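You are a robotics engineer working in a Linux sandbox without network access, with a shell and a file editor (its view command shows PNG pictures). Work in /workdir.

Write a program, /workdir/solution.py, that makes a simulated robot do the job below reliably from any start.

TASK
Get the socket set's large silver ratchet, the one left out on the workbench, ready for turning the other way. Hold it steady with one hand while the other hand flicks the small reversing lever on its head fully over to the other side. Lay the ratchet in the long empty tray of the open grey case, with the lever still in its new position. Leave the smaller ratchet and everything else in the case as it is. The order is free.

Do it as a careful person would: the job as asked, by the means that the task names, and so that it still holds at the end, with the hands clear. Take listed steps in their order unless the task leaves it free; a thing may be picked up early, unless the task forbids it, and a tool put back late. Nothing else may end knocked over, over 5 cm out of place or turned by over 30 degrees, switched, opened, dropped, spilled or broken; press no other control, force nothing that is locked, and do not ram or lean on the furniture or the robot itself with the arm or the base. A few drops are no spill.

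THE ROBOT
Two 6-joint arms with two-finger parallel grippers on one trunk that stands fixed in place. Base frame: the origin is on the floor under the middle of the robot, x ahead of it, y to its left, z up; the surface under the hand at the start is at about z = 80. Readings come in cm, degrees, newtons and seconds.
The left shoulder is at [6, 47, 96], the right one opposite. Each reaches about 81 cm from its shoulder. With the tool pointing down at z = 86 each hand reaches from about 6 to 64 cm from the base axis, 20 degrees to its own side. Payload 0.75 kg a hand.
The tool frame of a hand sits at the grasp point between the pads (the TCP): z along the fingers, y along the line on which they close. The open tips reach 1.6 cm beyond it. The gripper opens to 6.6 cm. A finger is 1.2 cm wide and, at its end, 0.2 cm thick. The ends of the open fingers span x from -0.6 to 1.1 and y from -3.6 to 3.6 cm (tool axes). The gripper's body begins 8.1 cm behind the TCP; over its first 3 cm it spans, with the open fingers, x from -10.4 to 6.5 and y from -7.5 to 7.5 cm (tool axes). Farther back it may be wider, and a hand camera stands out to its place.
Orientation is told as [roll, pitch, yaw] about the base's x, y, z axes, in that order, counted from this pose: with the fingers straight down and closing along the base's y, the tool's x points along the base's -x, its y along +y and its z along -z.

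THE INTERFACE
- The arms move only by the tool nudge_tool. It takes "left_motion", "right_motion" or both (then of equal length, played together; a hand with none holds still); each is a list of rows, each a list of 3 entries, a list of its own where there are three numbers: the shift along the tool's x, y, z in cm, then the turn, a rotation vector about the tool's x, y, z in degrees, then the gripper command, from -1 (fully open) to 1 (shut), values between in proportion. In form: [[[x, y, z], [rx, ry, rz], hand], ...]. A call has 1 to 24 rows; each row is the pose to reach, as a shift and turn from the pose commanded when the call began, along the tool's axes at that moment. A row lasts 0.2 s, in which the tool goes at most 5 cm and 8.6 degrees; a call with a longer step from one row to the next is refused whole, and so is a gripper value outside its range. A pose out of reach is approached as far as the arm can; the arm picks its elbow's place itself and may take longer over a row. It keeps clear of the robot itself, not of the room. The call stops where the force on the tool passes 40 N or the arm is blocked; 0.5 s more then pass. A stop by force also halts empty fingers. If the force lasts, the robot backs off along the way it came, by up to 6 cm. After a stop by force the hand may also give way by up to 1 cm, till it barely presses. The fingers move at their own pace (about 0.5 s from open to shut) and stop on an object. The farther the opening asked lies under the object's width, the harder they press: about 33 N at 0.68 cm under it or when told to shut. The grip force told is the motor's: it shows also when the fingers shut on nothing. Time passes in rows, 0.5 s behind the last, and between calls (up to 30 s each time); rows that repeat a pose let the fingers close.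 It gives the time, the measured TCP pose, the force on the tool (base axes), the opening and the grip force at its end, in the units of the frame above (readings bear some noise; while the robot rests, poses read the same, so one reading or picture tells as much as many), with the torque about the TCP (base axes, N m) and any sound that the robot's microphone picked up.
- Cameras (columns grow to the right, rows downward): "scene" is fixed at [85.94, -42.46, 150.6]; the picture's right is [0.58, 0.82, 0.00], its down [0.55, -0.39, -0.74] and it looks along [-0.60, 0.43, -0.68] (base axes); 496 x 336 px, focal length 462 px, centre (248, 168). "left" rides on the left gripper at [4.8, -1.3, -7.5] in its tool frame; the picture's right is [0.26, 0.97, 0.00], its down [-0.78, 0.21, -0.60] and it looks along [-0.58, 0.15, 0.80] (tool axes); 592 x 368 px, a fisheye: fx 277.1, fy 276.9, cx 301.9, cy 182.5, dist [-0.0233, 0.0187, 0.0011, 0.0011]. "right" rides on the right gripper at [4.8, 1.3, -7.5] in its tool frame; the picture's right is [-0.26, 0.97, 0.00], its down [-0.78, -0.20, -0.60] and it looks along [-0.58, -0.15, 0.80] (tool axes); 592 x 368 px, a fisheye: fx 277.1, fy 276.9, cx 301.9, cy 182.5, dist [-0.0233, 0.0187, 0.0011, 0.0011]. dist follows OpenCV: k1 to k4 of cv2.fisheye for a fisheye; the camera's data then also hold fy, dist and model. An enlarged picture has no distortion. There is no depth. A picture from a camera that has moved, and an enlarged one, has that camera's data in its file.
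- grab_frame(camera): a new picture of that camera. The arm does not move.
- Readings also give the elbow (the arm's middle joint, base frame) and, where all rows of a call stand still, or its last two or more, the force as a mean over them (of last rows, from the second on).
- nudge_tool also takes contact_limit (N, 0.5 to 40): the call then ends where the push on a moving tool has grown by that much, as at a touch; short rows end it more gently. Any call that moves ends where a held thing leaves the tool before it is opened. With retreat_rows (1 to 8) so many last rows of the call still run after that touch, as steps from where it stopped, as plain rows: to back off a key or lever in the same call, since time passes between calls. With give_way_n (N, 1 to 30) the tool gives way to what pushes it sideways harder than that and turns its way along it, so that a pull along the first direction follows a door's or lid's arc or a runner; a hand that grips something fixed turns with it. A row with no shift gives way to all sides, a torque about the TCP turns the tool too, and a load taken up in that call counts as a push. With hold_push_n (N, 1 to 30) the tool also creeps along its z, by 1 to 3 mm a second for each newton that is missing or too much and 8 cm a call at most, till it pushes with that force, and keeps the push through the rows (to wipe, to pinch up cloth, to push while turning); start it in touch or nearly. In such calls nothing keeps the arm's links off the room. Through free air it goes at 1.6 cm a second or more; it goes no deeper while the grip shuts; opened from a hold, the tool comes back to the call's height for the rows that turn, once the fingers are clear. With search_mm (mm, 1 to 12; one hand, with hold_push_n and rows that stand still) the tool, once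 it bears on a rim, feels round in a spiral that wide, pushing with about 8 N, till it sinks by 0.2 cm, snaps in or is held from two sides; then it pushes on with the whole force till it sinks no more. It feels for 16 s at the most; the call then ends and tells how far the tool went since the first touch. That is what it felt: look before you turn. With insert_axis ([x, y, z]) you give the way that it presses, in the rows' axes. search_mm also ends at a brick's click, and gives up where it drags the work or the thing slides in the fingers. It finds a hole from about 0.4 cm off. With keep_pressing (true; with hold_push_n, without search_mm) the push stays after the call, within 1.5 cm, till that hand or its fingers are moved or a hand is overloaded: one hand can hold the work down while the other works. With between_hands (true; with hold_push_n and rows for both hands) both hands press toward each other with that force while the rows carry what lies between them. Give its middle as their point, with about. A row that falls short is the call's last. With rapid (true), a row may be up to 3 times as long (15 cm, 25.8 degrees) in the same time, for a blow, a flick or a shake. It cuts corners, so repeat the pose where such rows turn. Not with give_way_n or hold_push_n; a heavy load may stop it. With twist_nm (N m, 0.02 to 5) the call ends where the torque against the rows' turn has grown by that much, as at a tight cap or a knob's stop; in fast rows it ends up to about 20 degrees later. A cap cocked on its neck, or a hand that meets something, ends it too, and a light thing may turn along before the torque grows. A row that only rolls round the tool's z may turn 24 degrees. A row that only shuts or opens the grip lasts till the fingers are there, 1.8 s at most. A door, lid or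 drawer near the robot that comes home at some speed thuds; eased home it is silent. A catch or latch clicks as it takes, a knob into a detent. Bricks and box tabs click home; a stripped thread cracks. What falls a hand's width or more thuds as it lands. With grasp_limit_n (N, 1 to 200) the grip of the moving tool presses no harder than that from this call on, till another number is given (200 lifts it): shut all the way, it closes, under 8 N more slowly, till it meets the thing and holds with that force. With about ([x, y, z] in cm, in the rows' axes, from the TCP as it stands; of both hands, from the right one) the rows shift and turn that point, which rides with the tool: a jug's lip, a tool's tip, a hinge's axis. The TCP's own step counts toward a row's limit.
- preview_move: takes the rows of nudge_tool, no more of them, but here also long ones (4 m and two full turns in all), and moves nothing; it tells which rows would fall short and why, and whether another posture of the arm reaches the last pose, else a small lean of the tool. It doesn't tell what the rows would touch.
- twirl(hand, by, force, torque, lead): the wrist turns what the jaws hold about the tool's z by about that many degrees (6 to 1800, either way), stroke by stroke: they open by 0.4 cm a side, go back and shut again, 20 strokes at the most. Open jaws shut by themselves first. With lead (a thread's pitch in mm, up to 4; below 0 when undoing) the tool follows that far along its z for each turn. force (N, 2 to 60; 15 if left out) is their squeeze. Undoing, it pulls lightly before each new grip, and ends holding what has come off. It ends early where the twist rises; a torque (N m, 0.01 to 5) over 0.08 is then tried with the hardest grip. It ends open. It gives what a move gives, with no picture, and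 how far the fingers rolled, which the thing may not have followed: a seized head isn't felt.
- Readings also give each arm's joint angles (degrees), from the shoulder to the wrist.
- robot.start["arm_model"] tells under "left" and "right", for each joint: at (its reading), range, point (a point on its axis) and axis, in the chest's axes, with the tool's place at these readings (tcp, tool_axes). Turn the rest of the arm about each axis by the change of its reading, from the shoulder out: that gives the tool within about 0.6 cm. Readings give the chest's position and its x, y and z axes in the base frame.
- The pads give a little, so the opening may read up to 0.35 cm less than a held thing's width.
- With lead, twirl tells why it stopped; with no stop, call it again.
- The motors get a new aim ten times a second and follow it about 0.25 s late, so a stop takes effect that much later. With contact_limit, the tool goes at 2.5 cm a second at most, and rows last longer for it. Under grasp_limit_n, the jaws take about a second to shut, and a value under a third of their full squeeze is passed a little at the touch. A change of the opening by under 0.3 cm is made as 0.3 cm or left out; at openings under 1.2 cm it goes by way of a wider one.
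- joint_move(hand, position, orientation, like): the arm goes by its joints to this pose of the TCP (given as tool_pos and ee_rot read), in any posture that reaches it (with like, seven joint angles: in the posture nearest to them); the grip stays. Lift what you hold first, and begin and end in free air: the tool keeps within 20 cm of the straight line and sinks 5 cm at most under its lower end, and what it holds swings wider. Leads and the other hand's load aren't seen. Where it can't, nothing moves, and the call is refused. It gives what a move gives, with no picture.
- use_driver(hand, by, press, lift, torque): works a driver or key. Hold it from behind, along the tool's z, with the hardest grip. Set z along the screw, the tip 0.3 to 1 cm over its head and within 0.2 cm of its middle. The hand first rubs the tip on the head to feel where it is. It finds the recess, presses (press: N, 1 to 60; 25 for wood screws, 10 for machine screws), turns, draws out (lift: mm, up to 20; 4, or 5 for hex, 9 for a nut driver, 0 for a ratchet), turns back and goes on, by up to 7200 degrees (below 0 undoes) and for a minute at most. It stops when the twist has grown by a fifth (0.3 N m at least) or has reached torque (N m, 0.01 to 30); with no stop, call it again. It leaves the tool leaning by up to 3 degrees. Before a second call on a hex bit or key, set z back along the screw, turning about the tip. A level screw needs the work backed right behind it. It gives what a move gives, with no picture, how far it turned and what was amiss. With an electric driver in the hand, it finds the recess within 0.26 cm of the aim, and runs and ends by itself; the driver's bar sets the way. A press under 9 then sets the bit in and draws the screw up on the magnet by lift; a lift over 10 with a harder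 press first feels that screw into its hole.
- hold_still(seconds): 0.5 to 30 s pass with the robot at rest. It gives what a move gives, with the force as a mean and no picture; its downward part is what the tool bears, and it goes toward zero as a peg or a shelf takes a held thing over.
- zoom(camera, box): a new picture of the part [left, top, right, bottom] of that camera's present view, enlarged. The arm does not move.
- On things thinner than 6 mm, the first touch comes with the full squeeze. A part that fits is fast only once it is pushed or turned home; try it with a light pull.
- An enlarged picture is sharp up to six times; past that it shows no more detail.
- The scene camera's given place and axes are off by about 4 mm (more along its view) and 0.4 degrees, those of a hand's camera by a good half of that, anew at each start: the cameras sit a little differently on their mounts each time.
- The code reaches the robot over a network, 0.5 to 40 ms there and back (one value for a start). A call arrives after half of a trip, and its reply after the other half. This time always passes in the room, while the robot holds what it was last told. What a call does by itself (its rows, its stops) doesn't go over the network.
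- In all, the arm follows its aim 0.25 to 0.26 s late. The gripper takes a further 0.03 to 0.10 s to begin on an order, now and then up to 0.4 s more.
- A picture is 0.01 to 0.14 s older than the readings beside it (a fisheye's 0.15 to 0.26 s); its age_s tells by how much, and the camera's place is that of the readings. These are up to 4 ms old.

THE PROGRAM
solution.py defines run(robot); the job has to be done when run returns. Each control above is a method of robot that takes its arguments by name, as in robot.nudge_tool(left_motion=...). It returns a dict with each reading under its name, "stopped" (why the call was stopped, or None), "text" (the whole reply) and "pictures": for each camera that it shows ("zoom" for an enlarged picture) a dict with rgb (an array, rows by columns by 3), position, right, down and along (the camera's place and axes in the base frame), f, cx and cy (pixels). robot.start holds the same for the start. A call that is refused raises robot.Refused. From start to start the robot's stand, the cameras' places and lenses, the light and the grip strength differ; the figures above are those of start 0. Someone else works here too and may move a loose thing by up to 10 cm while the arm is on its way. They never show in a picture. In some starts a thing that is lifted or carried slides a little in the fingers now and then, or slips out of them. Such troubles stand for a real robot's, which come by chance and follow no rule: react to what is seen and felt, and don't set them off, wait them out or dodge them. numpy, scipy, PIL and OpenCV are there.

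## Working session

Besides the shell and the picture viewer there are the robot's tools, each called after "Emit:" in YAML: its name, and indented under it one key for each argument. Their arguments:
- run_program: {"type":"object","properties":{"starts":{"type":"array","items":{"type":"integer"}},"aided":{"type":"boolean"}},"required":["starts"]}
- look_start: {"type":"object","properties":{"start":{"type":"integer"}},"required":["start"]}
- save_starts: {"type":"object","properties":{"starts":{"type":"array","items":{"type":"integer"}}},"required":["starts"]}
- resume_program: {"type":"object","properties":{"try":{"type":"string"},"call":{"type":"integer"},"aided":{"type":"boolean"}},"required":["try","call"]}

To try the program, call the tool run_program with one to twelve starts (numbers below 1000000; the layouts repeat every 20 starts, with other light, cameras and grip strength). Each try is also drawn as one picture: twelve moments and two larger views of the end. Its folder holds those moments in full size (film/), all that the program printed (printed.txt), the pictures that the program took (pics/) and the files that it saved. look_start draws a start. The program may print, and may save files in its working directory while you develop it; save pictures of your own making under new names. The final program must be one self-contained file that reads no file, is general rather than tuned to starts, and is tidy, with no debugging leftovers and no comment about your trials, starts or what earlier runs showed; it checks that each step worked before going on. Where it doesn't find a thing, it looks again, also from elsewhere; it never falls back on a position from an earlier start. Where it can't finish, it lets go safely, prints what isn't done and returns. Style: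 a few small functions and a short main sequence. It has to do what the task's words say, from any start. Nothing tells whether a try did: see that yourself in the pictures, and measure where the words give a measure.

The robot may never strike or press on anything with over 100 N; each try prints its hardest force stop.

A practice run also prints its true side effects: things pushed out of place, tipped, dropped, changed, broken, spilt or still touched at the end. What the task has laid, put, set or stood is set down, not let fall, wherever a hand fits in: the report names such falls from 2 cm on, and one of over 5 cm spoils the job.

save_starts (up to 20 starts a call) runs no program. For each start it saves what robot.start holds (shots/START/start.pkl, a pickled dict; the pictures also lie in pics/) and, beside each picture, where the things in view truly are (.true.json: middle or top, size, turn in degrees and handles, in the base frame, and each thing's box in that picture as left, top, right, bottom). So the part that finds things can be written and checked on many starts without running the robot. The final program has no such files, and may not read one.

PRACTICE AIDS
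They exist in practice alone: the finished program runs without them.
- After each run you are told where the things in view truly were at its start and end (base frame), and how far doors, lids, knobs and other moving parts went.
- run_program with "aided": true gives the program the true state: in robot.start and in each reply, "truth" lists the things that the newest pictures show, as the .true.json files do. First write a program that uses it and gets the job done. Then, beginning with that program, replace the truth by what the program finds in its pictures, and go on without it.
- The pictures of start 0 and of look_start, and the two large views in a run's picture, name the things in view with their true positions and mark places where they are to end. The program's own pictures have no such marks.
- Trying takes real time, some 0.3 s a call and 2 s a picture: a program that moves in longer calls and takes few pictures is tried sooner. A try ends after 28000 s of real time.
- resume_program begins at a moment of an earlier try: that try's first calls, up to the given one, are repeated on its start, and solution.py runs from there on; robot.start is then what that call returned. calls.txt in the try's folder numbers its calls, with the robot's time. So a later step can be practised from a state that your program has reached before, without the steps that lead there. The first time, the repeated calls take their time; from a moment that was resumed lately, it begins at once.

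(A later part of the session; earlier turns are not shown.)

```bash
cd /workdir/dev; wc -l main.py dbg.py; cat main.py
```

```text
  586 main.py
   91 dbg.py
  677 total
"""Reverse the large ratchet and lay it in the long tray of the socket set's case.

One hand holds the ratchet by its neck on the bench. The other sets a fingertip beside the reversing lever and
sweeps it over by closing its gripper. Things are found by matching their outlines to the edges in the pictures.
Lengths are in cm, angles in degrees.
"""
from contextlib import suppress

import cv2
import numpy as np
from scipy.spatial.transform import Rotation

X, Y, Z = np.eye(3)
BENCH = 80.0

# The ratchet's frame: origin at the lever's pivot, x toward the handle, z out of the head's top.
HALF_WIDTHS = [(-2.15, 1.73), (-0.9, 1.66), (0.3, 1.52), (0.85, 1.29), (1.65, 0.88), (2.45, 0.59), (3.2, 0.51),
               (5.0, 0.51), (7.0, 0.51), (8.2, 0.76), (15.7, 0.76)]
MIDDLE = np.array([6.3, 0.0, -0.7])
HOLD_AT, CARRY_AT = 6.6, 5.1  # on the neck: clear of the other hand, and at the point of balance
MIDDLE_HEIGHT, SLOPE = 1.3, 3.3  # as it lies on its square drive and its handle's end
LEVER_THROW = 24

# The tray's frame: origin in the middle of its opening, x along it to the right, y toward the case's hinge.
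RIM_HEIGHT, TRAY_DEPTH, CASE_FRONT, CASE_SIDE = 3.9, 3.1, -10.7, 25.5

# The hands.
OPEN = 6.6
PAD = np.array([0.15, 0.0, 0.75])  # where the neck lies between the fingers
CLEARANCE, TRAY_SHIFT = 2.0, 5.5
HOLD_LEAN, FLICK_LEAN = 30, 22  # away from each other, so that both hands fit
WRIST_LENGTH, EASY_REACH, FULL_REACH = 20.0, 57.8, 59.7


class Trouble(Exception):
    """A step did not work."""


def require(condition, trouble):
    if not condition:
        raise Trouble(trouble)


# ---------------------------------------------------------------- geometry

def turn(axis, degrees):
    return Rotation.from_rotvec(np.multiply(axis, degrees), degrees=True).as_matrix()


def rotation_vector(matrix):
    return Rotation.from_matrix(matrix).as_rotvec(degrees=True)


class Frame:
    """A place and its axes; `@` takes points or frames from inside it to the outside."""

    def __init__(self, pos, axes=np.eye(3)):
        self.pos, self.axes = np.array(pos, float), axes
        self.yaw = np.degrees(np.arctan2(axes[1, 0], axes[0, 0]))

    def __matmul__(self, other):
        if isinstance(other, Frame):
            return Frame(self @ other.pos, self.axes @ other.axes)
        return self.pos + np.asarray(other) @ self.axes.T

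    def __add__(self, shift):
        return Frame(self.pos + shift, self.axes)

    def inverse(self):
        return Frame(-self.pos @ self.axes, self.axes.T)

    def at_height(self, z):
        return self + (z - self.pos[2]) * Z


def lying(middle, yaw):
    """The frame of a ratchet that lies lever up."""
    return Frame(middle, turn(Z, yaw) @ turn(Y, SLOPE)) @ Frame(-MIDDLE)


def hand_at(point, tool_point, yaw, lean, roll=0):
    """The pose that has `tool_point` at `point`, with the wrist leaning toward `yaw` and rolled about that line."""
    return Frame(point, turn(Z, yaw) @ turn(X, roll) @ turn(Y, lean + 180)) @ Frame(-tool_point)


# ---------------------------------------------------------------- outlines

def arc(x, radius, z, first=0, last=360):
    angles = np.radians(np.linspace(first, last, 25))
    return np.c_[x + radius * np.cos(angles), radius * np.sin(angles), np.full(25, z)]


def box(x0, x1, y0, y1):
    return [(x0, y0, 0), (x1, y0, 0), (x1, y1, 0), (x0, y1, 0), (x0, y0, 0)]


def mirrored(line):
    return [np.array(line), np.array(line) * [1, -1, 1]]


def finger_lines(width):
    tip = [(0.92, 0.9, 0.1), (0.65, 0.17, 1.6), (0.65, 0, 1.6), (-0.35, 0, 1.6), (-0.54, 0, 0.1)]
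    return mirrored(tip + Y * width / 2)


FLANK = np.array([(x, y, np.interp(x, [0.5, 3.0], [-0.4, -0.7])) for x, y in HALF_WIDTHS])
NOSE = [arc(-2.15, 1.73, -0.4, 90, 270), arc(-2.15, 0.57, 0.05)]
RATCHET = mirrored(FLANK) + NOSE + [arc(15.7, 0.76, -0.7, -90, 90)]
HEAD = mirrored(FLANK[:8]) + NOSE + [arc(0, 0.5, 0, 70, 290)]
AROUND_RATCHET = mirrored([(-4.8, 0, 0), (-3.9, 2.3, 0), (0.5, 2.5, 0), (3.5, 1.5, 0), (17.4, 1.6, 0), (17.4, 0, 0)])
SLOT = np.vstack([arc(4.25, 1.35, 0, -90, 90), arc(-4.25, 1.35, 0, 90, 270), [(4.25, -1.35, 0)]]) - 7.3 * Y
CASE = [box(-19.1, 19.1, -5, 5), SLOT, [(-23, CASE_FRONT, 0), (23, CASE_FRONT, 0)],
        *([(side, 5, 0), (side, -8.5, 0)] for side in (-CASE_SIDE, CASE_SIDE))]
PLAIN_IN_CASE = [box(-15, -11, -1, 2), box(10, 14, -1, 2), [(-22, -9.6, 0), (22, -9.6, 0)]]


def dotted(lines, spacing):
    """Evenly spaced points on polylines, and the lines' directions there."""
    points, tangents = [], []
    for line in map(np.asarray, lines):
        steps = np.diff(line, axis=0)
        ends = np.r_[0, np.cumsum(np.linalg.norm(steps, axis=1))]
        at = np.arange(spacing / 2, ends[-1], spacing)
        k = np.searchsorted(ends, at) - 1
        tangents.append(steps[k] / np.diff(ends)[k, None])
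        points.append(line[k] + tangents[-1] * (at - ends[k])[:, None])
    return np.vstack(points), np.vstack(tangents)


# ---------------------------------------------------------------- seeing

def project(pic, points):
    """The pixels of points; NaN where the picture does not show them."""
    rays = (points - pic["position"]) @ np.array([pic["right"], pic["down"], pic["along"]]).T
    aside = np.hypot(rays[..., 0], rays[..., 1]) + 1e-9
    angle = np.arctan2(aside, rays[..., 2])
    radius = angle * np.polyval([*pic["dist"][::-1], 1], angle**2) if pic.get("model") == "fisheye" else np.tan(angle)
    pixels = rays[..., :2] * (radius / aside)[..., None] * [pic["f"], pic.get("fy", pic["f"])] + [pic["cx"], pic["cy"]]
    shown = (angle < 1.0) & (pixels > 1).all(-1) & (pixels < np.array(pic["rgb"].shape[1::-1]) - 1).all(-1)
    return np.where(shown[..., None], pixels, np.nan)


def colours(pic, grid):
    """Log brightness, blueness and greenness at a grid of points."""
    r, g, b = cv2.split(np.log(cv2.GaussianBlur(pic["rgb"].astype(np.float32), (0, 0), 0.8) + 30))
    pixels = project(pic, grid).astype(np.float32) - 0.5
    values = cv2.remap(cv2.merge([(r + g + b) / 3, 2 * (b - r), 2 * g - r - b]), np.nan_to_num(pixels), None, 1)
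    return np.where(np.isnan(pixels[..., :1]), np.float32("nan"), values)


def edges(image):
    """Cosine and sine of twice the edges' direction, and their strength, all limited to 1."""
    gx, gy = (np.nan_to_num(cv2.Sobel(image, cv2.CV_32F, *order, scale=0.125)) for order in ((1, 0), (0, 1)))
    xx, yy, xy = (gx * gx).sum(2), (gy * gy).sum(2), (gx * gy).sum(2)
    return [cv2.GaussianBlur(part / (xx + yy + 0.04**2), (0, 0), 0.8) for part in (yy - xx, -2 * xy, xx + yy)]


def search(pic, lines, plain, centre, span, yaws, cell, allowed=lambda places: True):
    """Score, place and yaw of the level pose with the most edges on `lines` and the fewest on `plain`."""
    (points, tangents), (blanks, _) = dotted(lines, cell / 2), dotted(plain, cell / 2)
    margin = int(np.linalg.norm(np.vstack([points, blanks]), axis=1).max() / cell) + 2
    ticks = cell * np.arange(-int(span / cell) - margin, int(span / cell) + margin + 1)
    grid = centre + ticks[None, :, None] * X + ticks[:, None, None] * Y
    size, inner = (cv2.getOptimalDFTSize(len(ticks)),) * 2, (slice(margin, len(ticks) - margin),) * 2
    spectra = [np.fft.rfft2(part, size) for part in edges(colours(pic, grid))]
    mask, found = allowed(grid[inner]), []
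    for yaw in yaws:
        twice = 2 * (np.arctan2(tangents[:, 1], tangents[:, 0]) + np.radians(yaw))
        total = 0
        for spectrum, dots, weight in zip(spectra, (points, points, blanks), (np.cos(twice), np.sin(twice), -0.6)):
            kernel = np.zeros(size, np.float32)
            columns, rows, _ = np.rint(turn(Z, yaw) @ dots.T / cell).astype(int)
            np.add.at(kernel, (rows, columns), weight / len(dots))
            total = total + spectrum * np.fft.rfft2(kernel).conj()
        scores = np.fft.irfft2(total, size)[inner] * mask
        found.append((scores.max(), grid[inner].reshape(-1, 3)[scores.argmax()], yaw))
    return max(found, key=lambda match: match[0])


def fit(pic, lines, guess, doubt, first, last):
    """Pull an outline onto the edges within `first`, in the end `last` cm of it.

    `doubt` is how far the guess may be off along and about its own axes. Gives the frame and the share of the
    outline in view that lies on an edge.
    """
    points, tangents = dotted(lines, last / 2)
    offsets, prior, change, frame = np.linspace(-1, 1, 41), np.diag(np.power(doubt, -2.0)), np.zeros(6), guess
    for width in np.geomspace(first, last, 10):
        dots = frame @ points
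        normals = np.cross(tangents @ frame.axes.T, dots - pic["position"])
        normals /= np.linalg.norm(normals, axis=1, keepdims=True)
        profiles = colours(pic, dots[:, None] + normals[:, None] * width * offsets[:, None])
        slopes = np.nan_to_num((np.gradient(profiles, width * offsets, axis=1) ** 2).sum(2))
        votes = (slopes / (slopes + (0.15 / last) ** 2)) ** 2 * np.exp(-2 * offsets**2)
        misses = width * (votes @ offsets) / (votes.sum(1) + 1e-6)
        effects = np.c_[normals @ guess.axes, np.radians(np.cross(points, normals @ frame.axes))]
        weighted = effects.T * votes.max(1) * 25 / last**2 / len(points)
        change += np.linalg.solve(weighted @ effects + prior, weighted @ misses - prior @ change)
        frame = guess @ Frame(change[:3], turn(change[3:], 1))
    shown = ~np.isnan(profiles).any((1, 2))
    return frame, np.mean(votes.max(1)[shown] > 0.1) if shown.mean() > 0.3 else 0.0


def search_ratchet(pic, centre, span, yaws, cell, allowed=lambda places: True):
    lines, plain = ([line - MIDDLE for line in group] for group in (RATCHET, AROUND_RATCHET))
    score, middle, yaw = search(pic, lines, plain, centre, span, yaws, cell, allowed)
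    return lying(middle, yaw), score


def lever_angle(pic, ratchet):
    """The direction from the pivot along which the lever's two long edges show best."""
    bar = np.linspace(0.55, 1.1, 12)[:, None, None] * X + np.linspace(-0.22, 0.22, 23)[None, :, None] * Y + 0.2 * Z
    angles = np.arange(-32, 33, 2)
    strips = colours(pic, np.vstack([ratchet @ (bar @ turn(Z, angle).T) for angle in angles]))[..., 0]
    steps = np.abs(np.diff(strips.reshape(len(angles), *bar.shape[:2]).mean(1)))
    contrast = np.sqrt(steps[:, :9].sum(1) * steps[:, -9:].sum(1))
    require(contrast.max() > 0.02, "the lever cannot be made out")
    return angles[contrast.argmax()]


# ---------------------------------------------------------------- moving

class Arm:
    """One arm. Its joints rest short of their command by a friction lag, which is learned and commanded on top."""

    JOINTS = [0, 1, 3, 4, 5, 6]
    USUAL_LAG = np.array([0.15, 0.8, 0.5, 0.15, 0.35, 0.2])

    def __init__(self, robot, side):
        self.robot, self.side, self.sign = robot, side, 1 if side == "left" else -1
        model, chest = robot.start["arm_model"][side], np.array(robot.start["chest position"])
        self.home, self.hinges = np.array(model["at"])[self.JOINTS], np.array(model["axis"])[self.JOINTS]
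        self.pivots = np.array(model["point"])[self.JOINTS] + chest
        self.home_tool = Frame(model["tcp"] + chest, Rotation.from_matrix(np.array(model["tool_axes"]).T).as_matrix())
        self.read(robot.start)
        self.command, self.opening = self.joints, OPEN
        self.lag_down, self.lag_up = -self.USUAL_LAG, self.USUAL_LAG

    def read(self, reply):
        axes = Rotation.from_euler("xyz", reply[self.side + "_ee_rot"], degrees=True).as_matrix() @ turn(Y, 180)
        self.tool, self.width = Frame(reply[self.side + "_tool_pos"], axes), reply[self.side + "_gripper_width"]
        self.joints = self.solve(self.tool, np.array(reply[self.side + "_joint angles"])[self.JOINTS])

    def forward(self, joints):
        """The tool's frame at these joint angles, and its motion for a degree of each joint."""
        link, pivots, hinges = Frame([0, 0, 0]), [], []
        for pivot, hinge, angle in zip(self.pivots, self.hinges, joints - self.home):
            pivots.append(link @ pivot)
            hinges.append(link.axes @ hinge)
            link = link @ Frame(pivot, turn(hinge, angle)) @ Frame(-pivot)
        tool = link @ self.home_tool
        return tool, np.c_[np.radians(np.cross(hinges, tool.pos - pivots)), hinges].T

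    def solve(self, goal, joints):
        for _ in range(25):
            tool, jacobian = self.forward(joints)
            miss = np.r_[goal.pos - tool.pos, rotation_vector(goal.axes @ tool.axes.T)]
            if np.abs(miss).max() < 1e-3:
                break
            step = np.linalg.solve(jacobian.T @ jacobian + 1e-5 * np.eye(6), jacobian.T @ miss)
            joints = joints + step * 10 / max(10, np.abs(step).max())
        return joints

    def reach(self, goal):
        return np.linalg.norm(goal @ (-WRIST_LENGTH * Z) - self.pivots[1])

    def reachable(self, goal):
        """The goal, with the tool leaning outward as far as the arm's length calls for."""
        for _ in range(60):
            if self.reach(goal) <= FULL_REACH:
                return goal
            axis = np.cross(goal.axes @ Z, goal.pos - self.pivots[1])
            goal = Frame(goal.pos, turn(axis / np.linalg.norm(axis), 0.5) @ goal.axes)
        raise Trouble(f"the {self.side} arm does not reach far enough")

    def send(self, commands, **options):
        origin, rows = self.forward(self.command)[0].inverse(), []
        for command in commands:
            row = origin @ self.forward(command)[0]
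            rows.append([row.pos.tolist(), rotation_vector(row.axes).tolist(), 1 - 2 * self.opening / OPEN])
        reply = self.robot.nudge_tool(**{self.side + "_motion": rows}, **options)
        self.read(reply)
        self.command = self.joints if reply["stopped"] else commands[-1]
        return reply

    def glide(self, goal, step):
        """Go straight toward the goal, easing in and out, by about `step` a row."""
        start, joints = self.tool, self.joints
        swing = rotation_vector(goal.axes @ start.axes.T)
        count = int(max(np.linalg.norm(goal.pos - start.pos) / step, np.linalg.norm(swing) / 4.5)) + 1
        shares = np.arange(1, min(count, 23) + 1) / min(count, 23)
        before, lag, commands = joints, self.command - joints, []
        for share in (3 - 2 * shares) * shares**2 * min(1, 23 / count):
            ahead = self.solve(Frame(start.pos + share * (goal.pos - start.pos), turn(swing, share) @ start.axes), joints)
            rate, joints = ahead - joints, ahead
            lag = np.where(rate * count > 0.12, np.maximum(lag, 0.8 * self.lag_up), lag)
            lag = np.where(rate * count < -0.12, np.minimum(lag, 0.8 * self.lag_down), lag)
            commands.append(joints + lag)
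        reply = self.send(commands + commands[-1:])
        moved = ((self.joints - before) * np.sign(rate) > 0.3) & (not reply["stopped"])
        lag = np.clip(self.command - self.joints, -3 * self.USUAL_LAG, 3 * self.USUAL_LAG)
        self.lag_up = np.where(moved & (rate > 0), lag, self.lag_up)
        self.lag_down = np.where(moved & (rate < 0), lag, self.lag_down)

    def move(self, goal, step=2.0, within=0.7):
        goal = self.reachable(goal)
        for _ in range(4):
            self.glide(goal, step)
            miss = np.linalg.norm(self.tool.pos - goal.pos)
            if miss < within and np.linalg.norm(rotation_vector(goal.axes @ self.tool.axes.T)) < 5:
                return
        require(miss < 1.2, f"the {self.side} hand does not get to its place")

    def touch_down(self, lowest, firmness=0.22, step=0.15):
        """Sink in small steps; True once the hand falls behind them because it bears on something."""
        behind = 0.0
        while behind < firmness and self.tool.pos[2] > lowest:
            height = self.tool.pos[2]
            self.glide(self.tool + -step * Z, step=1.0)
            behind = max(0.0, behind + 0.7 * step - (height - self.tool.pos[2]))
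        return behind >= firmness

    def relax(self):
        """Stop pushing: put each joint's command in the middle of its friction band."""
        self.send([self.joints + (self.lag_up + self.lag_down) / 2] * 2)

    def fingers(self, opening, stiffen=0.0):
        self.opening = opening
        return self.send([self.command + stiffen] * 3)

    def holds(self):
        return self.opening == 0 and 0.6 < self.width < 1.8

    def back_off(self, distance):
        self.move(self.tool @ Frame(-distance * Z), 1.0, within=1.0)

    def park(self):
        if self.tool.pos[2] < BENCH + 10:
            self.move(self.tool.at_height(BENCH + 12), within=2.0)
        self.move(hand_at([26, 26 * self.sign, BENCH + 20], 0 * Z, 90 * self.sign, 15), within=2.0)

    def picture(self, around=None, radius=110):
        """A picture from the hand's camera, enlarged around a point if one is given."""
        if around is None:
            return self.robot.grab_frame(camera=self.side)["pictures"][self.side]
        lens = self.robot.start["pictures"][self.side]
        centre = project(lens, self.home_tool @ (self.tool.inverse() @ around))
        require(np.isfinite(centre).all(), "the ratchet is out of the camera's view")
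        centre = np.clip(centre, radius, np.array(lens["rgb"].shape[1::-1]) - radius)
        corners = [int(value) for value in (*(centre - radius), *(centre + radius))]
        return self.robot.zoom(camera=self.side, box=corners)["pictures"]["zoom"]


# ---------------------------------------------------------------- finding

def spot_tray(robot):
    pic = robot.grab_frame(camera="scene")["pictures"]["scene"]
    score, place, yaw = search(pic, CASE, PLAIN_IN_CASE, [55, 0, BENCH + RIM_HEIGHT], 35, range(-150, -29, 2), 0.3)
    require(score > 0.3, "the case's tray is not in view")
    return Frame(place, turn(Z, yaw)), pic


def see_tray(arm, tray):
    """The tray's frame as the hand's camera sees it from above."""
    arm.move(hand_at(tray @ [6, -4, 10], 0 * Z, tray.yaw, HOLD_LEAN, 20), within=2.0)
    pic = arm.picture()
    score, place, yaw = search(pic, CASE, PLAIN_IN_CASE, tray.pos, 4, tray.yaw + np.arange(-6, 7, 1.5), 0.2)
    tray, share = fit(pic, CASE, Frame(place, turn(Z, yaw)), [1, 1, 0.4, 0.1, 0.1, 2], 0.8, 0.25)
    require(score > 0.12 and share > 0.6, "the tray cannot be made out from above")
    return tray


def see_ratchet(arm, ratchet, span, swing, least=0.3):
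    """The ratchet's frame from a new picture of the hand's camera."""
    pic = arm.picture()
    ratchet, score = search_ratchet(pic, ratchet @ MIDDLE, span, ratchet.yaw + np.arange(-swing, swing + 1, 3), 0.12)
    ratchet, share = fit(pic, RATCHET, ratchet, [0.5, 0.5, 0.4, 0.5, 2, 3], 0.6, 0.15)
    require(score > least and share > 0.65, "the ratchet is not where it was seen")
    return ratchet


def look_down(arm, ratchet, roll):
    arm.move(holding(ratchet, CARRY_AT - 2, roll, 14), within=2.0)
    return see_ratchet(arm, ratchet, 12, 45, 0.35)


def find_ratchet(arm, tray, pic):
    """Match the ratchet on the bench, in the tray and on the case's rim; look again from the hand if none is right."""
    for x in (0, -14, 14, None):
        for height, length, near, far in ((-RIM_HEIGHT, 28, -34, -11.5), (-TRAY_DEPTH, 10, -4, 4), (0, 20, -11, 5)):
            def allowed(places):
                along, across, _ = np.moveaxis(tray.inverse() @ places, -1, 0)
                return (np.abs(along) < length) & (near < across) & (across < far)

            centre = tray @ [0, (near + far) / 2, height + MIDDLE_HEIGHT]
            ratchet, score = search_ratchet(pic, centre, length, range(-180, 180, 4), 0.25, allowed)
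            if score > 0.22:
                with suppress(Trouble):
                    return look_down(arm, ratchet, least_roll(arm, ratchet))
        require(x is not None, "the ratchet is nowhere to be seen")
        arm.move(hand_at(tray @ [x + 6, -20, 20], 0 * Z, tray.yaw, HOLD_LEAN), within=2.0)
        pic = arm.picture()


# ---------------------------------------------------------------- holding and carrying

def holding(ratchet, along, roll, above=0.0):
    """The hand's pose for a grip on the neck, or some way above that."""
    return hand_at(ratchet @ [along, 0, MIDDLE[2]], PAD + above * turn(Y, -HOLD_LEAN) @ Z, ratchet.yaw, HOLD_LEAN, roll)


def least_roll(arm, *places):
    """How far the hand has to roll toward the robot to reach the ratchet at all these places."""
    for roll in range(0, 25, 3):
        if all(arm.reach(holding(place, CARRY_AT, roll, 2)) < EASY_REACH for place in places):
            break
    return roll


def see_held(arm, ratchet):
    require(arm.holds(), "the ratchet is not in the hand")
    return see_ratchet(arm, ratchet, 2.5, 6, 0.2)


def grasp(arm, ratchet, along, roll):
    for height in (9, 4):
        arm.move(holding(ratchet, along, roll, height), 1.2)
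        ratchet = see_ratchet(arm, ratchet, 12, 30)
    arm.fingers(3.0)
    arm.move(holding(ratchet, along, roll, 0.9), 0.6, within=0.35)
    arm.fingers(2.0)
    require(arm.touch_down(holding(ratchet, along, roll).pos[2] - 0.9), "the fingers did not reach the bench")
    arm.fingers(0)
    arm.relax()
    return see_held(arm, ratchet)


def release(arm):
    arm.fingers(2.2)
    arm.back_off(4)
    arm.fingers(3.5)
    arm.back_off(3)
    arm.fingers(OPEN)


def transfer(arm, ratchet, goal, barrier):
    """Pick the ratchet up, carry it low over anything up to the height `barrier`, and lay it down at `goal`."""
    roll = least_roll(arm, ratchet, goal)
    ratchet = grasp(arm, ratchet, CARRY_AT, roll)
    grip = ratchet.inverse() @ arm.tool
    for place in (ratchet, goal):
        above = (barrier + MIDDLE_HEIGHT + CLEARANCE - (place @ MIDDLE)[2]) / np.cos(np.radians(roll))
        arm.move(holding(place, CARRY_AT, roll, above), 1.2, within=0.5)
        grip = see_held(arm, arm.tool @ grip.inverse()).inverse() @ arm.tool
    arm.move(holding(goal, CARRY_AT, roll, 1.0), 0.6, within=0.4)
    require(arm.touch_down(holding(goal, CARRY_AT, roll).pos[2] - 1.2, 0.35), "the ratchet did not come to rest")
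    require(arm.holds(), "the ratchet slipped out of the hand")
    arm.relax()
    release(arm)
    return look_down(arm, goal, roll)


def let_go(arm):
    """Set down what the hand may hold, open it and take it out of the way."""
    if arm.holds():
        arm.touch_down(BENCH, 0.6, 0.3)
        arm.relax()
    if arm.opening < 2.2:
        release(arm)
    arm.park()
    arm.fingers(OPEN)


# ---------------------------------------------------------------- the lever

def flicking(ratchet, spot, fingertip):
    return hand_at(ratchet @ spot, fingertip, ratchet.yaw + 180, FLICK_LEAN)


def work_place(flicker, ratchet, tray):
    """The nearest place on the bench where the flicking hand has reach and room."""
    x, y, _ = tray.inverse() @ (ratchet @ MIDDLE)
    for shift in range(0, 40, 2):
        place = lying(tray @ [x - shift, min(y, CASE_FRONT - 10), MIDDLE_HEIGHT - RIM_HEIGHT], tray.yaw + 10)
        if flicker.reach(flicking(place, 7 * Z, 0 * Z)) < EASY_REACH - 1.5:
            break
    return place


def see_head(arm, ratchet, first=0.5):
    pic = arm.picture(arm.tool @ (2.5 * Z), 130)
    ratchet, share = fit(pic, HEAD, ratchet, [0.5, 0.5, 0.4, 0.5, 2, 3], first, 0.15)
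    require(share > 0.65, "the ratchet's head cannot be made out")
    return ratchet, pic


def see_fingertip(arm, pic, side):
    """The low corner of one fingertip in the tool's frame, as the hand's camera sees it."""
    fingers, share = fit(pic, finger_lines(arm.width), arm.tool, [0.4, 0.4, 0.4, 0.1, 0.1, 0.1], 0.6, 0.1)
    require(share > 0.65, "the fingertips cannot be made out")
    return arm.tool.inverse() @ (fingers @ [-0.35, -side * arm.width / 2, 1.6])


def look_at_lever(arm, ratchet):
    arm.fingers(5.4)
    arm.move(flicking(ratchet, 5 * Z, 1.6 * Z))
    ratchet, pic = see_head(arm, ratchet, 1.0)
    return ratchet, pic, lever_angle(pic, ratchet)


def sweep_lever(arm, ratchet, fingertip, side):
    """Set a fingertip on the head at the lever's `side`, and close the gripper until the lever clicks over."""
    spot = np.array([0.8, 0.9 * side, 0])
    for height in (3.0, 1.3, 0.4):
        arm.glide(flicking(ratchet, spot, fingertip) + height * Z, 0.6)
        ratchet, _ = see_head(arm, ratchet)
    arm.touch_down(flicking(ratchet, spot, fingertip).pos[2] - 0.2)
    ratchet, _ = see_head(arm, ratchet)
    miss = ratchet.inverse() @ (arm.tool @ fingertip) - spot
    if np.abs(miss).max() < 0.45:
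        rest = arm.joints
        for opening in np.arange(arm.width - 0.8, 0.3, -0.4):
            if "click" in str(arm.fingers(opening, stiffen=0.6 * (rest - arm.joints)).get("heard")):
                break
        arm.relax()
        arm.fingers(arm.width + 1.0)
    arm.move(arm.tool + 3 * Z, 1.0, within=1.0)
    return ratchet


def reverse_lever(holder, flicker, ratchet, lever):
    ratchet, pic, angle = look_at_lever(flicker, grasp(holder, ratchet, HOLD_AT, 0))
    side = lever.setdefault("found at", np.sign(angle))
    for _ in range(4):
        if not is_over(angle, side):
            require(holder.holds(), "the ratchet is not in the hand")
            ratchet = sweep_lever(flicker, ratchet, see_fingertip(flicker, pic, side), side)
            ratchet, pic, angle = look_at_lever(flicker, ratchet)
    require(is_over(angle, side), "the lever did not go over")
    lever["over"] = True
    flicker.park()
    release(holder)
    return ratchet


def is_over(angle, side):
    return -side * angle >= LEVER_THROW - 8


# ---------------------------------------------------------------- the job

def lay_in_tray(arm, ratchet, tray, lever):
    tray = see_tray(arm, tray)
    goal = lying(tray @ [TRAY_SHIFT, -0.4, MIDDLE_HEIGHT - TRAY_DEPTH], tray.yaw - 1)
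    ratchet = look_down(arm, ratchet, least_roll(arm, ratchet, goal))
    ratchet = transfer(arm, ratchet, goal, tray.pos[2])
    ends = tray.inverse() @ (ratchet @ [(-3.9, 0, 0), (16.4, 0, 0)])
    require((np.abs(ends[:, :2]) < [19, 4.5]).all() and (ends[:, 2] < 0.5).all(), "the ratchet is not in the tray")
    pic = arm.picture(ratchet.pos, 60)
    ratchet, _ = fit(pic, HEAD, ratchet, [0.5, 0.5, 0.4, 0.5, 2, 3], 0.6, 0.15)
    lever["over"] = is_over(lever_angle(pic, ratchet), lever["found at"])
    require(lever["over"], "the lever has not stayed over")


def do_job(robot, holder, flicker, lever):
    tray, pic = spot_tray(robot)
    ratchet = find_ratchet(holder, tray, pic)
    if not lever.get("over"):
        place = work_place(flicker, ratchet, tray)
        if np.linalg.norm(place.pos - ratchet.pos) > 3 or abs(place.yaw - ratchet.yaw) > 12:
            ratchet = transfer(holder, ratchet, place, BENCH if ratchet.pos[2] < BENCH + 2.8 else tray.pos[2])
        ratchet = reverse_lever(holder, flicker, ratchet, lever)
    lay_in_tray(holder, ratchet, tray, lever)


def run(robot):
    holder, flicker, lever = Arm(robot, "right"), Arm(robot, "left"), {}
    for _ in range(3):
        try:
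            let_go(flicker)
            let_go(holder)
            do_job(robot, holder, flicker, lever)
            let_go(holder)
            return
        except (Trouble, robot.Refused) as trouble:
            print("Starting over:", trouble)
```

```bash
cd /workdir/dev; cat dbg.py; echo ------; cat data.py; echo ------; cat zf.py; echo ------; cat rf.py; echo -----; cat ov.py; echo ----; cat cal.py; ls ../runs
```

```text
import pickle as _pickle
np.set_printoptions(precision=2, suppress=True, linewidth=200)
_notes = []


def _note(*a):
    _notes.append(f"{len(_log):3d} " + " ".join(str(x) for x in a))


class _Logged:
    def __init__(self, robot):
        self._robot, self.start, self.Refused, self.seen = robot, robot.start, robot.Refused, {}

    def __getattr__(self, name):
        def call(**kw):
            r = getattr(self._robot, name)(**kw)
            keep = dict(r); keep["args"] = kw
            _log.append((f"{len(_log)}{kw.get('camera', '')}" + ("z" if name == "zoom" else ""), keep))
            for t in r.get("truth") or []:
                s = None
                if t["name"] == "large ratchet": s = f"TRUE ratchet {t['centre']} {t['yaw']} {t['tilt']} {t['foot_top_z']}"
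                if t["name"] == "large ratchet reversing lever": s = f"TRUE lever {t['pivot']} {t['axis']} {t['now']}"
                if s and self.seen.get(t["name"]) != s and name != "nudge_tool":
                    self.seen[t["name"]] = s; _note(s)
            extra = [(k, v) for k, v in r.items() if k in ("heard",) or "reach" in k or "clear" in k or "short" in k]
            if r["stopped"] or extra: _note("!!", r["stopped"], extra)
            return r
        return call


def _fmt(v):
    if isinstance(v, Frame): return f"<{v.pos} yaw {v.yaw:.1f} n {v.axes[:2, 2]}>"
    if isinstance(v, tuple): return " ".join(_fmt(x) for x in v)
    if isinstance(v, dict): return ""
    if isinstance(v, (float, np.floating)): return f"{v:.2f}"
    return str(v)


def _wrap(name):
    f = globals()[name]
    def g(*a, **k):
        try:
            r = f(*a, **k)
        except Trouble as e:
            _note(name, "TROUBLE", e); raise
        extra = ""
        if name == "see_head" and "tip" in _state: extra = f"tip at {r[0].inverse() @ (a[0].tool @ _state['tip'])}"
        if name == "see_fingertip": _state["tip"] = r
        if name == "fit": _log.append((f"fit", {"fit": (a[1], r[0].pos, r[0].axes), "of": next(t for t, x in _log[::-1] if any(p is a[0] for p in x.get("pictures", {}).values()))})); _fits.append(_log.pop())
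        if name != "search" or a[1] is CASE: _note(name, _fmt(r) if name != "see_head" else "", extra)
        return r
    globals()[name] = g


_state, _log, _fits = {}, [], []
for _n in "fit search search_ratchet spot_tray see_tray least_roll lever_angle see_head see_fingertip grasp work_place transfer reverse_lever release let_go".split():
    if _n in globals(): _wrap(_n)
_move, _fingers, _touch = Arm.glide, Arm.fingers, Arm.touch_down


def _m(self, goal, *a, **k):
    _move(self, goal, *a, **k)
    _note("   ", self.side, "at", self.tool.pos, "miss", self.tool.pos - goal.pos, "lag", self.command - self.joints, "F", _log[-1][1][self.side + "_wrist_force"], "w", self.width)


def _f(self, w, **k):
    r = _fingers(self, w, **k)
    _note("   ", self.side, "fingers", round(w, 2), self.width, r[self.side + "_gripper_force"], self.tool.pos, r[self.side + "_wrist_force"])
    return r


def _t(self, *a, **k):
    r = _touch(self, *a, **k)
    _note("touch", self.side, r, self.tool.pos, "lowest", _fmt(a[0]))
    return r


Arm.glide, Arm.fingers, Arm.touch_down = _m, _f, _t
_run = run


def run(robot):
    _log.append(("start", robot.start))
    try:
        _run(_Logged(robot))
    finally:
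        _pickle.dump(_log, open("log.pkl", "wb"))
        _pickle.dump(_fits, open("fits.pkl", "wb"))
        open("notes.txt", "w").write("\n".join(_notes) + "\n")
------
from zf import *
import glob
def toolof(r,side): return Frame(r[side+'_tool_pos'],Rotation.from_euler('xyz',r[side+'_ee_rot'],degrees=True).as_matrix()@turn(Y,180))
def shots(run):
    """all hand pictures: dict(tag,side,pic,tool,width,truth,fits)"""
    log=pickle.load(open(f'/workdir/runs/{run}/log.pkl','rb')); F=pickle.load(open(f'/workdir/runs/{run}/fits.pkl','rb'))
    out=[];last=None;T={}
    for tag,r in log:
        if 'left_tool_pos' in r: last=r
        for t in r.get('truth') or []: T={**T,t['name']:t}
        side='left' if 'left' in tag else 'right' if 'right' in tag else None
        if side:
            out.append(dict(tag=tag,side=side,pic=list(r['pictures'].values())[0],tool=toolof(last,side),width=last[side+'_gripper_width'],T=T,
                fits=[(f['fit'][0],Frame(f['fit'][1],f['fit'][2])) for _,f in F if f['of']==tag]))
    return out
def true_ratchet(T):
    l=T['large ratchet reversing lever']; z=np.array(l['axis'],float); z/=np.linalg.norm(z)
    x=turn(Z,T['large ratchet']['yaw'])@X; x[2]=-(x[:2]@z[:2])/z[2]; x/=np.linalg.norm(x)
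    return Frame(l['pivot'],np.c_[x,np.cross(z,x),z])
------
"""zf.py run:idx,idx ... -> overlay of logged fits on zoom pictures"""
import sys
from ov import *
def load(run):
    L=dict(pickle.load(open(f'/workdir/runs/{run}/log.pkl','rb')))
    F=pickle.load(open(f'/workdir/runs/{run}/fits.pkl','rb'))
    return L,F
if __name__=='__main__':
    ims=[];lab=[]
    for arg in sys.argv[3:]:
        run,_,sel=arg.partition(':')
        L,F=load(run)
        tags=[t for t in L if t.endswith('z')]
        tags=[tags[int(i)] for i in sel.split(',')] if sel else tags
        for t in tags:
            pic=L[t]['pictures']['zoom']
            sets=[(f['fit'][0],Frame(f['fit'][1],f['fit'][2]),(0,255,0)) for _,f in F if f['of']==t]
            ims.append(draw(pic,sets,1)); lab.append(run[4:]+' '+t)
    mont(ims,int(sys.argv[1]),int(sys.argv[2]),labels=lab,rgb=True)
------
"""rf.py cols w run:idx,idx ... -> overlay of logged fits on plain hand pictures"""
import sys
from zf import *
ims=[];lab=[]
for arg in sys.argv[3:]:
    run,_,sel=arg.partition(':')
    L,F=load(run)
    tags=[t for t in L if t.endswith('right') or t.endswith('left')]
    tags=[tags[int(i)] for i in sel.split(',')] if sel else tags
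    for t in tags:
        pic=list(L[t]['pictures'].values())[0]
        sets=[(f['fit'][0],Frame(f['fit'][1],f['fit'][2]),(0,255,0)) for _,f in F if f['of']==t]
        ims.append(draw(pic,sets,2)); lab.append(run[4:]+' '+t)
mont(ims,int(sys.argv[1]),int(sys.argv[2]),labels=lab,rgb=True)
-----
import pickle,numpy as np,cv2
from main import *
import main
from show import pics
from mont import mont
np.set_printoptions(precision=2,suppress=True,linewidth=200)
def draw(pic,sets,k=2):
    im=cv2.resize(pic['rgb'],None,fx=k,fy=k,interpolation=cv2.INTER_CUBIC)
    for lines,fr,col in sets:
        P,_=dotted(lines,0.4 if k>1 else 0.2)
        for u in project(pic,fr@P):
            if np.isfinite(u).all(): cv2.circle(im,(int(u[0]*k),int(u[1]*k)),1,col,-1)
    return im
def rectified(pic,fr,xr,yr,res,z=0):
    xs=np.arange(*xr,res); ys=np.arange(*yr,res)[::-1]
    G=fr@(xs[None,:,None]*X+ys[:,None,None]*Y+z*Z)
    uv=np.nan_to_num(project(pic,G),nan=-9).astype(np.float32)-0.5
    return cv2.remap(pic['rgb'],uv,None,cv2.INTER_CUBIC)
def marks(im,xr,yr,res,step=1):
    im=im.copy()
    for x in np.arange(np.ceil(xr[0]),xr[1],step):
        for y in np.arange(np.ceil(yr[0]),yr[1],step):
            cv2.circle(im,(int((x-xr[0])/res),int((yr[1]-y)/res)),2 if x%5==0 and y%5==0 else 1,(255,255,0) if x%5==0 and y%5==0 else (0,255,0),-1)
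    return im
----
import sys
from zf import *
from scipy.optimize import least_squares
def obs(run):
    log=pickle.load(open(f'/workdir/runs/{run}/log.pkl','rb')); F=pickle.load(open(f'/workdir/runs/{run}/fits.pkl','rb'))
    out=[];last=None
    for tag,r in log:
        if 'left_tool_pos' in r: last=r
        for _,f in F:
            if f['of']!=tag: continue
            side='left' if 'left' in tag else 'right'
            n=len(f['fit'][0]); fr=Frame(f['fit'][1],f['fit'][2])
            T={t['name']:t for t in r.get('truth') or []}
            tool=Frame(last[side+'_tool_pos'],Rotation.from_euler('xyz',last[side+'_ee_rot'],degrees=True).as_matrix()@turn(Y,180))
            if n==len(RATCHET) and abs(np.array(f['fit'][0][0])[-1][0]-15.7)<.01 and 'large ratchet' in T:
                out.append((tag,side,tool,fr@MIDDLE,np.array(T['large ratchet']['centre']),fr.yaw-T['large ratchet']['yaw'],last[side+'_joint angles']))
            elif n==len(CASE) and abs(np.array(f['fit'][0][0])[0][0]+19.1)<.01 and 'case parts tray' in T:
                t=np.array(T['case parts tray']['top'])+[0.25,0,3.1]
                out.append((tag+'T',side,tool,fr@[5,0,0],t+[0,-5,0],fr.yaw+90,last[side+'_joint angles']))
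    return out
for run in sys.argv[1:]:
    O=[o for o in obs(run) if o[1]=='right']
    def res(x):
        r=[]
        for tag,s,tool,p,P,dy,q in O:
            w=tool.axes@x[:3]
            r+=list(tool.pos+turn(w,1)@(P-tool.pos)+x[3:]-p)+[(w[2]-dy)*0.15]
        return np.array(r)
    s=least_squares(res,np.zeros(6),loss='soft_l1',f_scale=0.3)
    print(run,'skew(tool)',s.x[:3].round(1),'shift',s.x[3:].round(2))
    R=res(s.x).reshape(-1,4)
    for o,r in list(zip(O,R))[:18]: print('   %-10s err %s res %s yaw %.1f/%.1f'%(o[0],(o[3]-o[4]).round(1),r[:3].round(1),o[5],r[3]/0.15))
002_start0
003_start15
003_start2
004_start4
006_start2
007_start2
008_start1
008_start2
009_start0
009_start3
009_start4
009_start5
009_start6
009_start7
009_start8
009_start9
```

```bash
cd /workdir/dev; python zf.py 4 380 009_start0:0,1 009_start3:0,1 009_start4:0,1 009_start5:0,1 009_start7:0,1 009_start8:0,1 009_start9:0,1 009_start6:0,1
```

```text
(no output)
```

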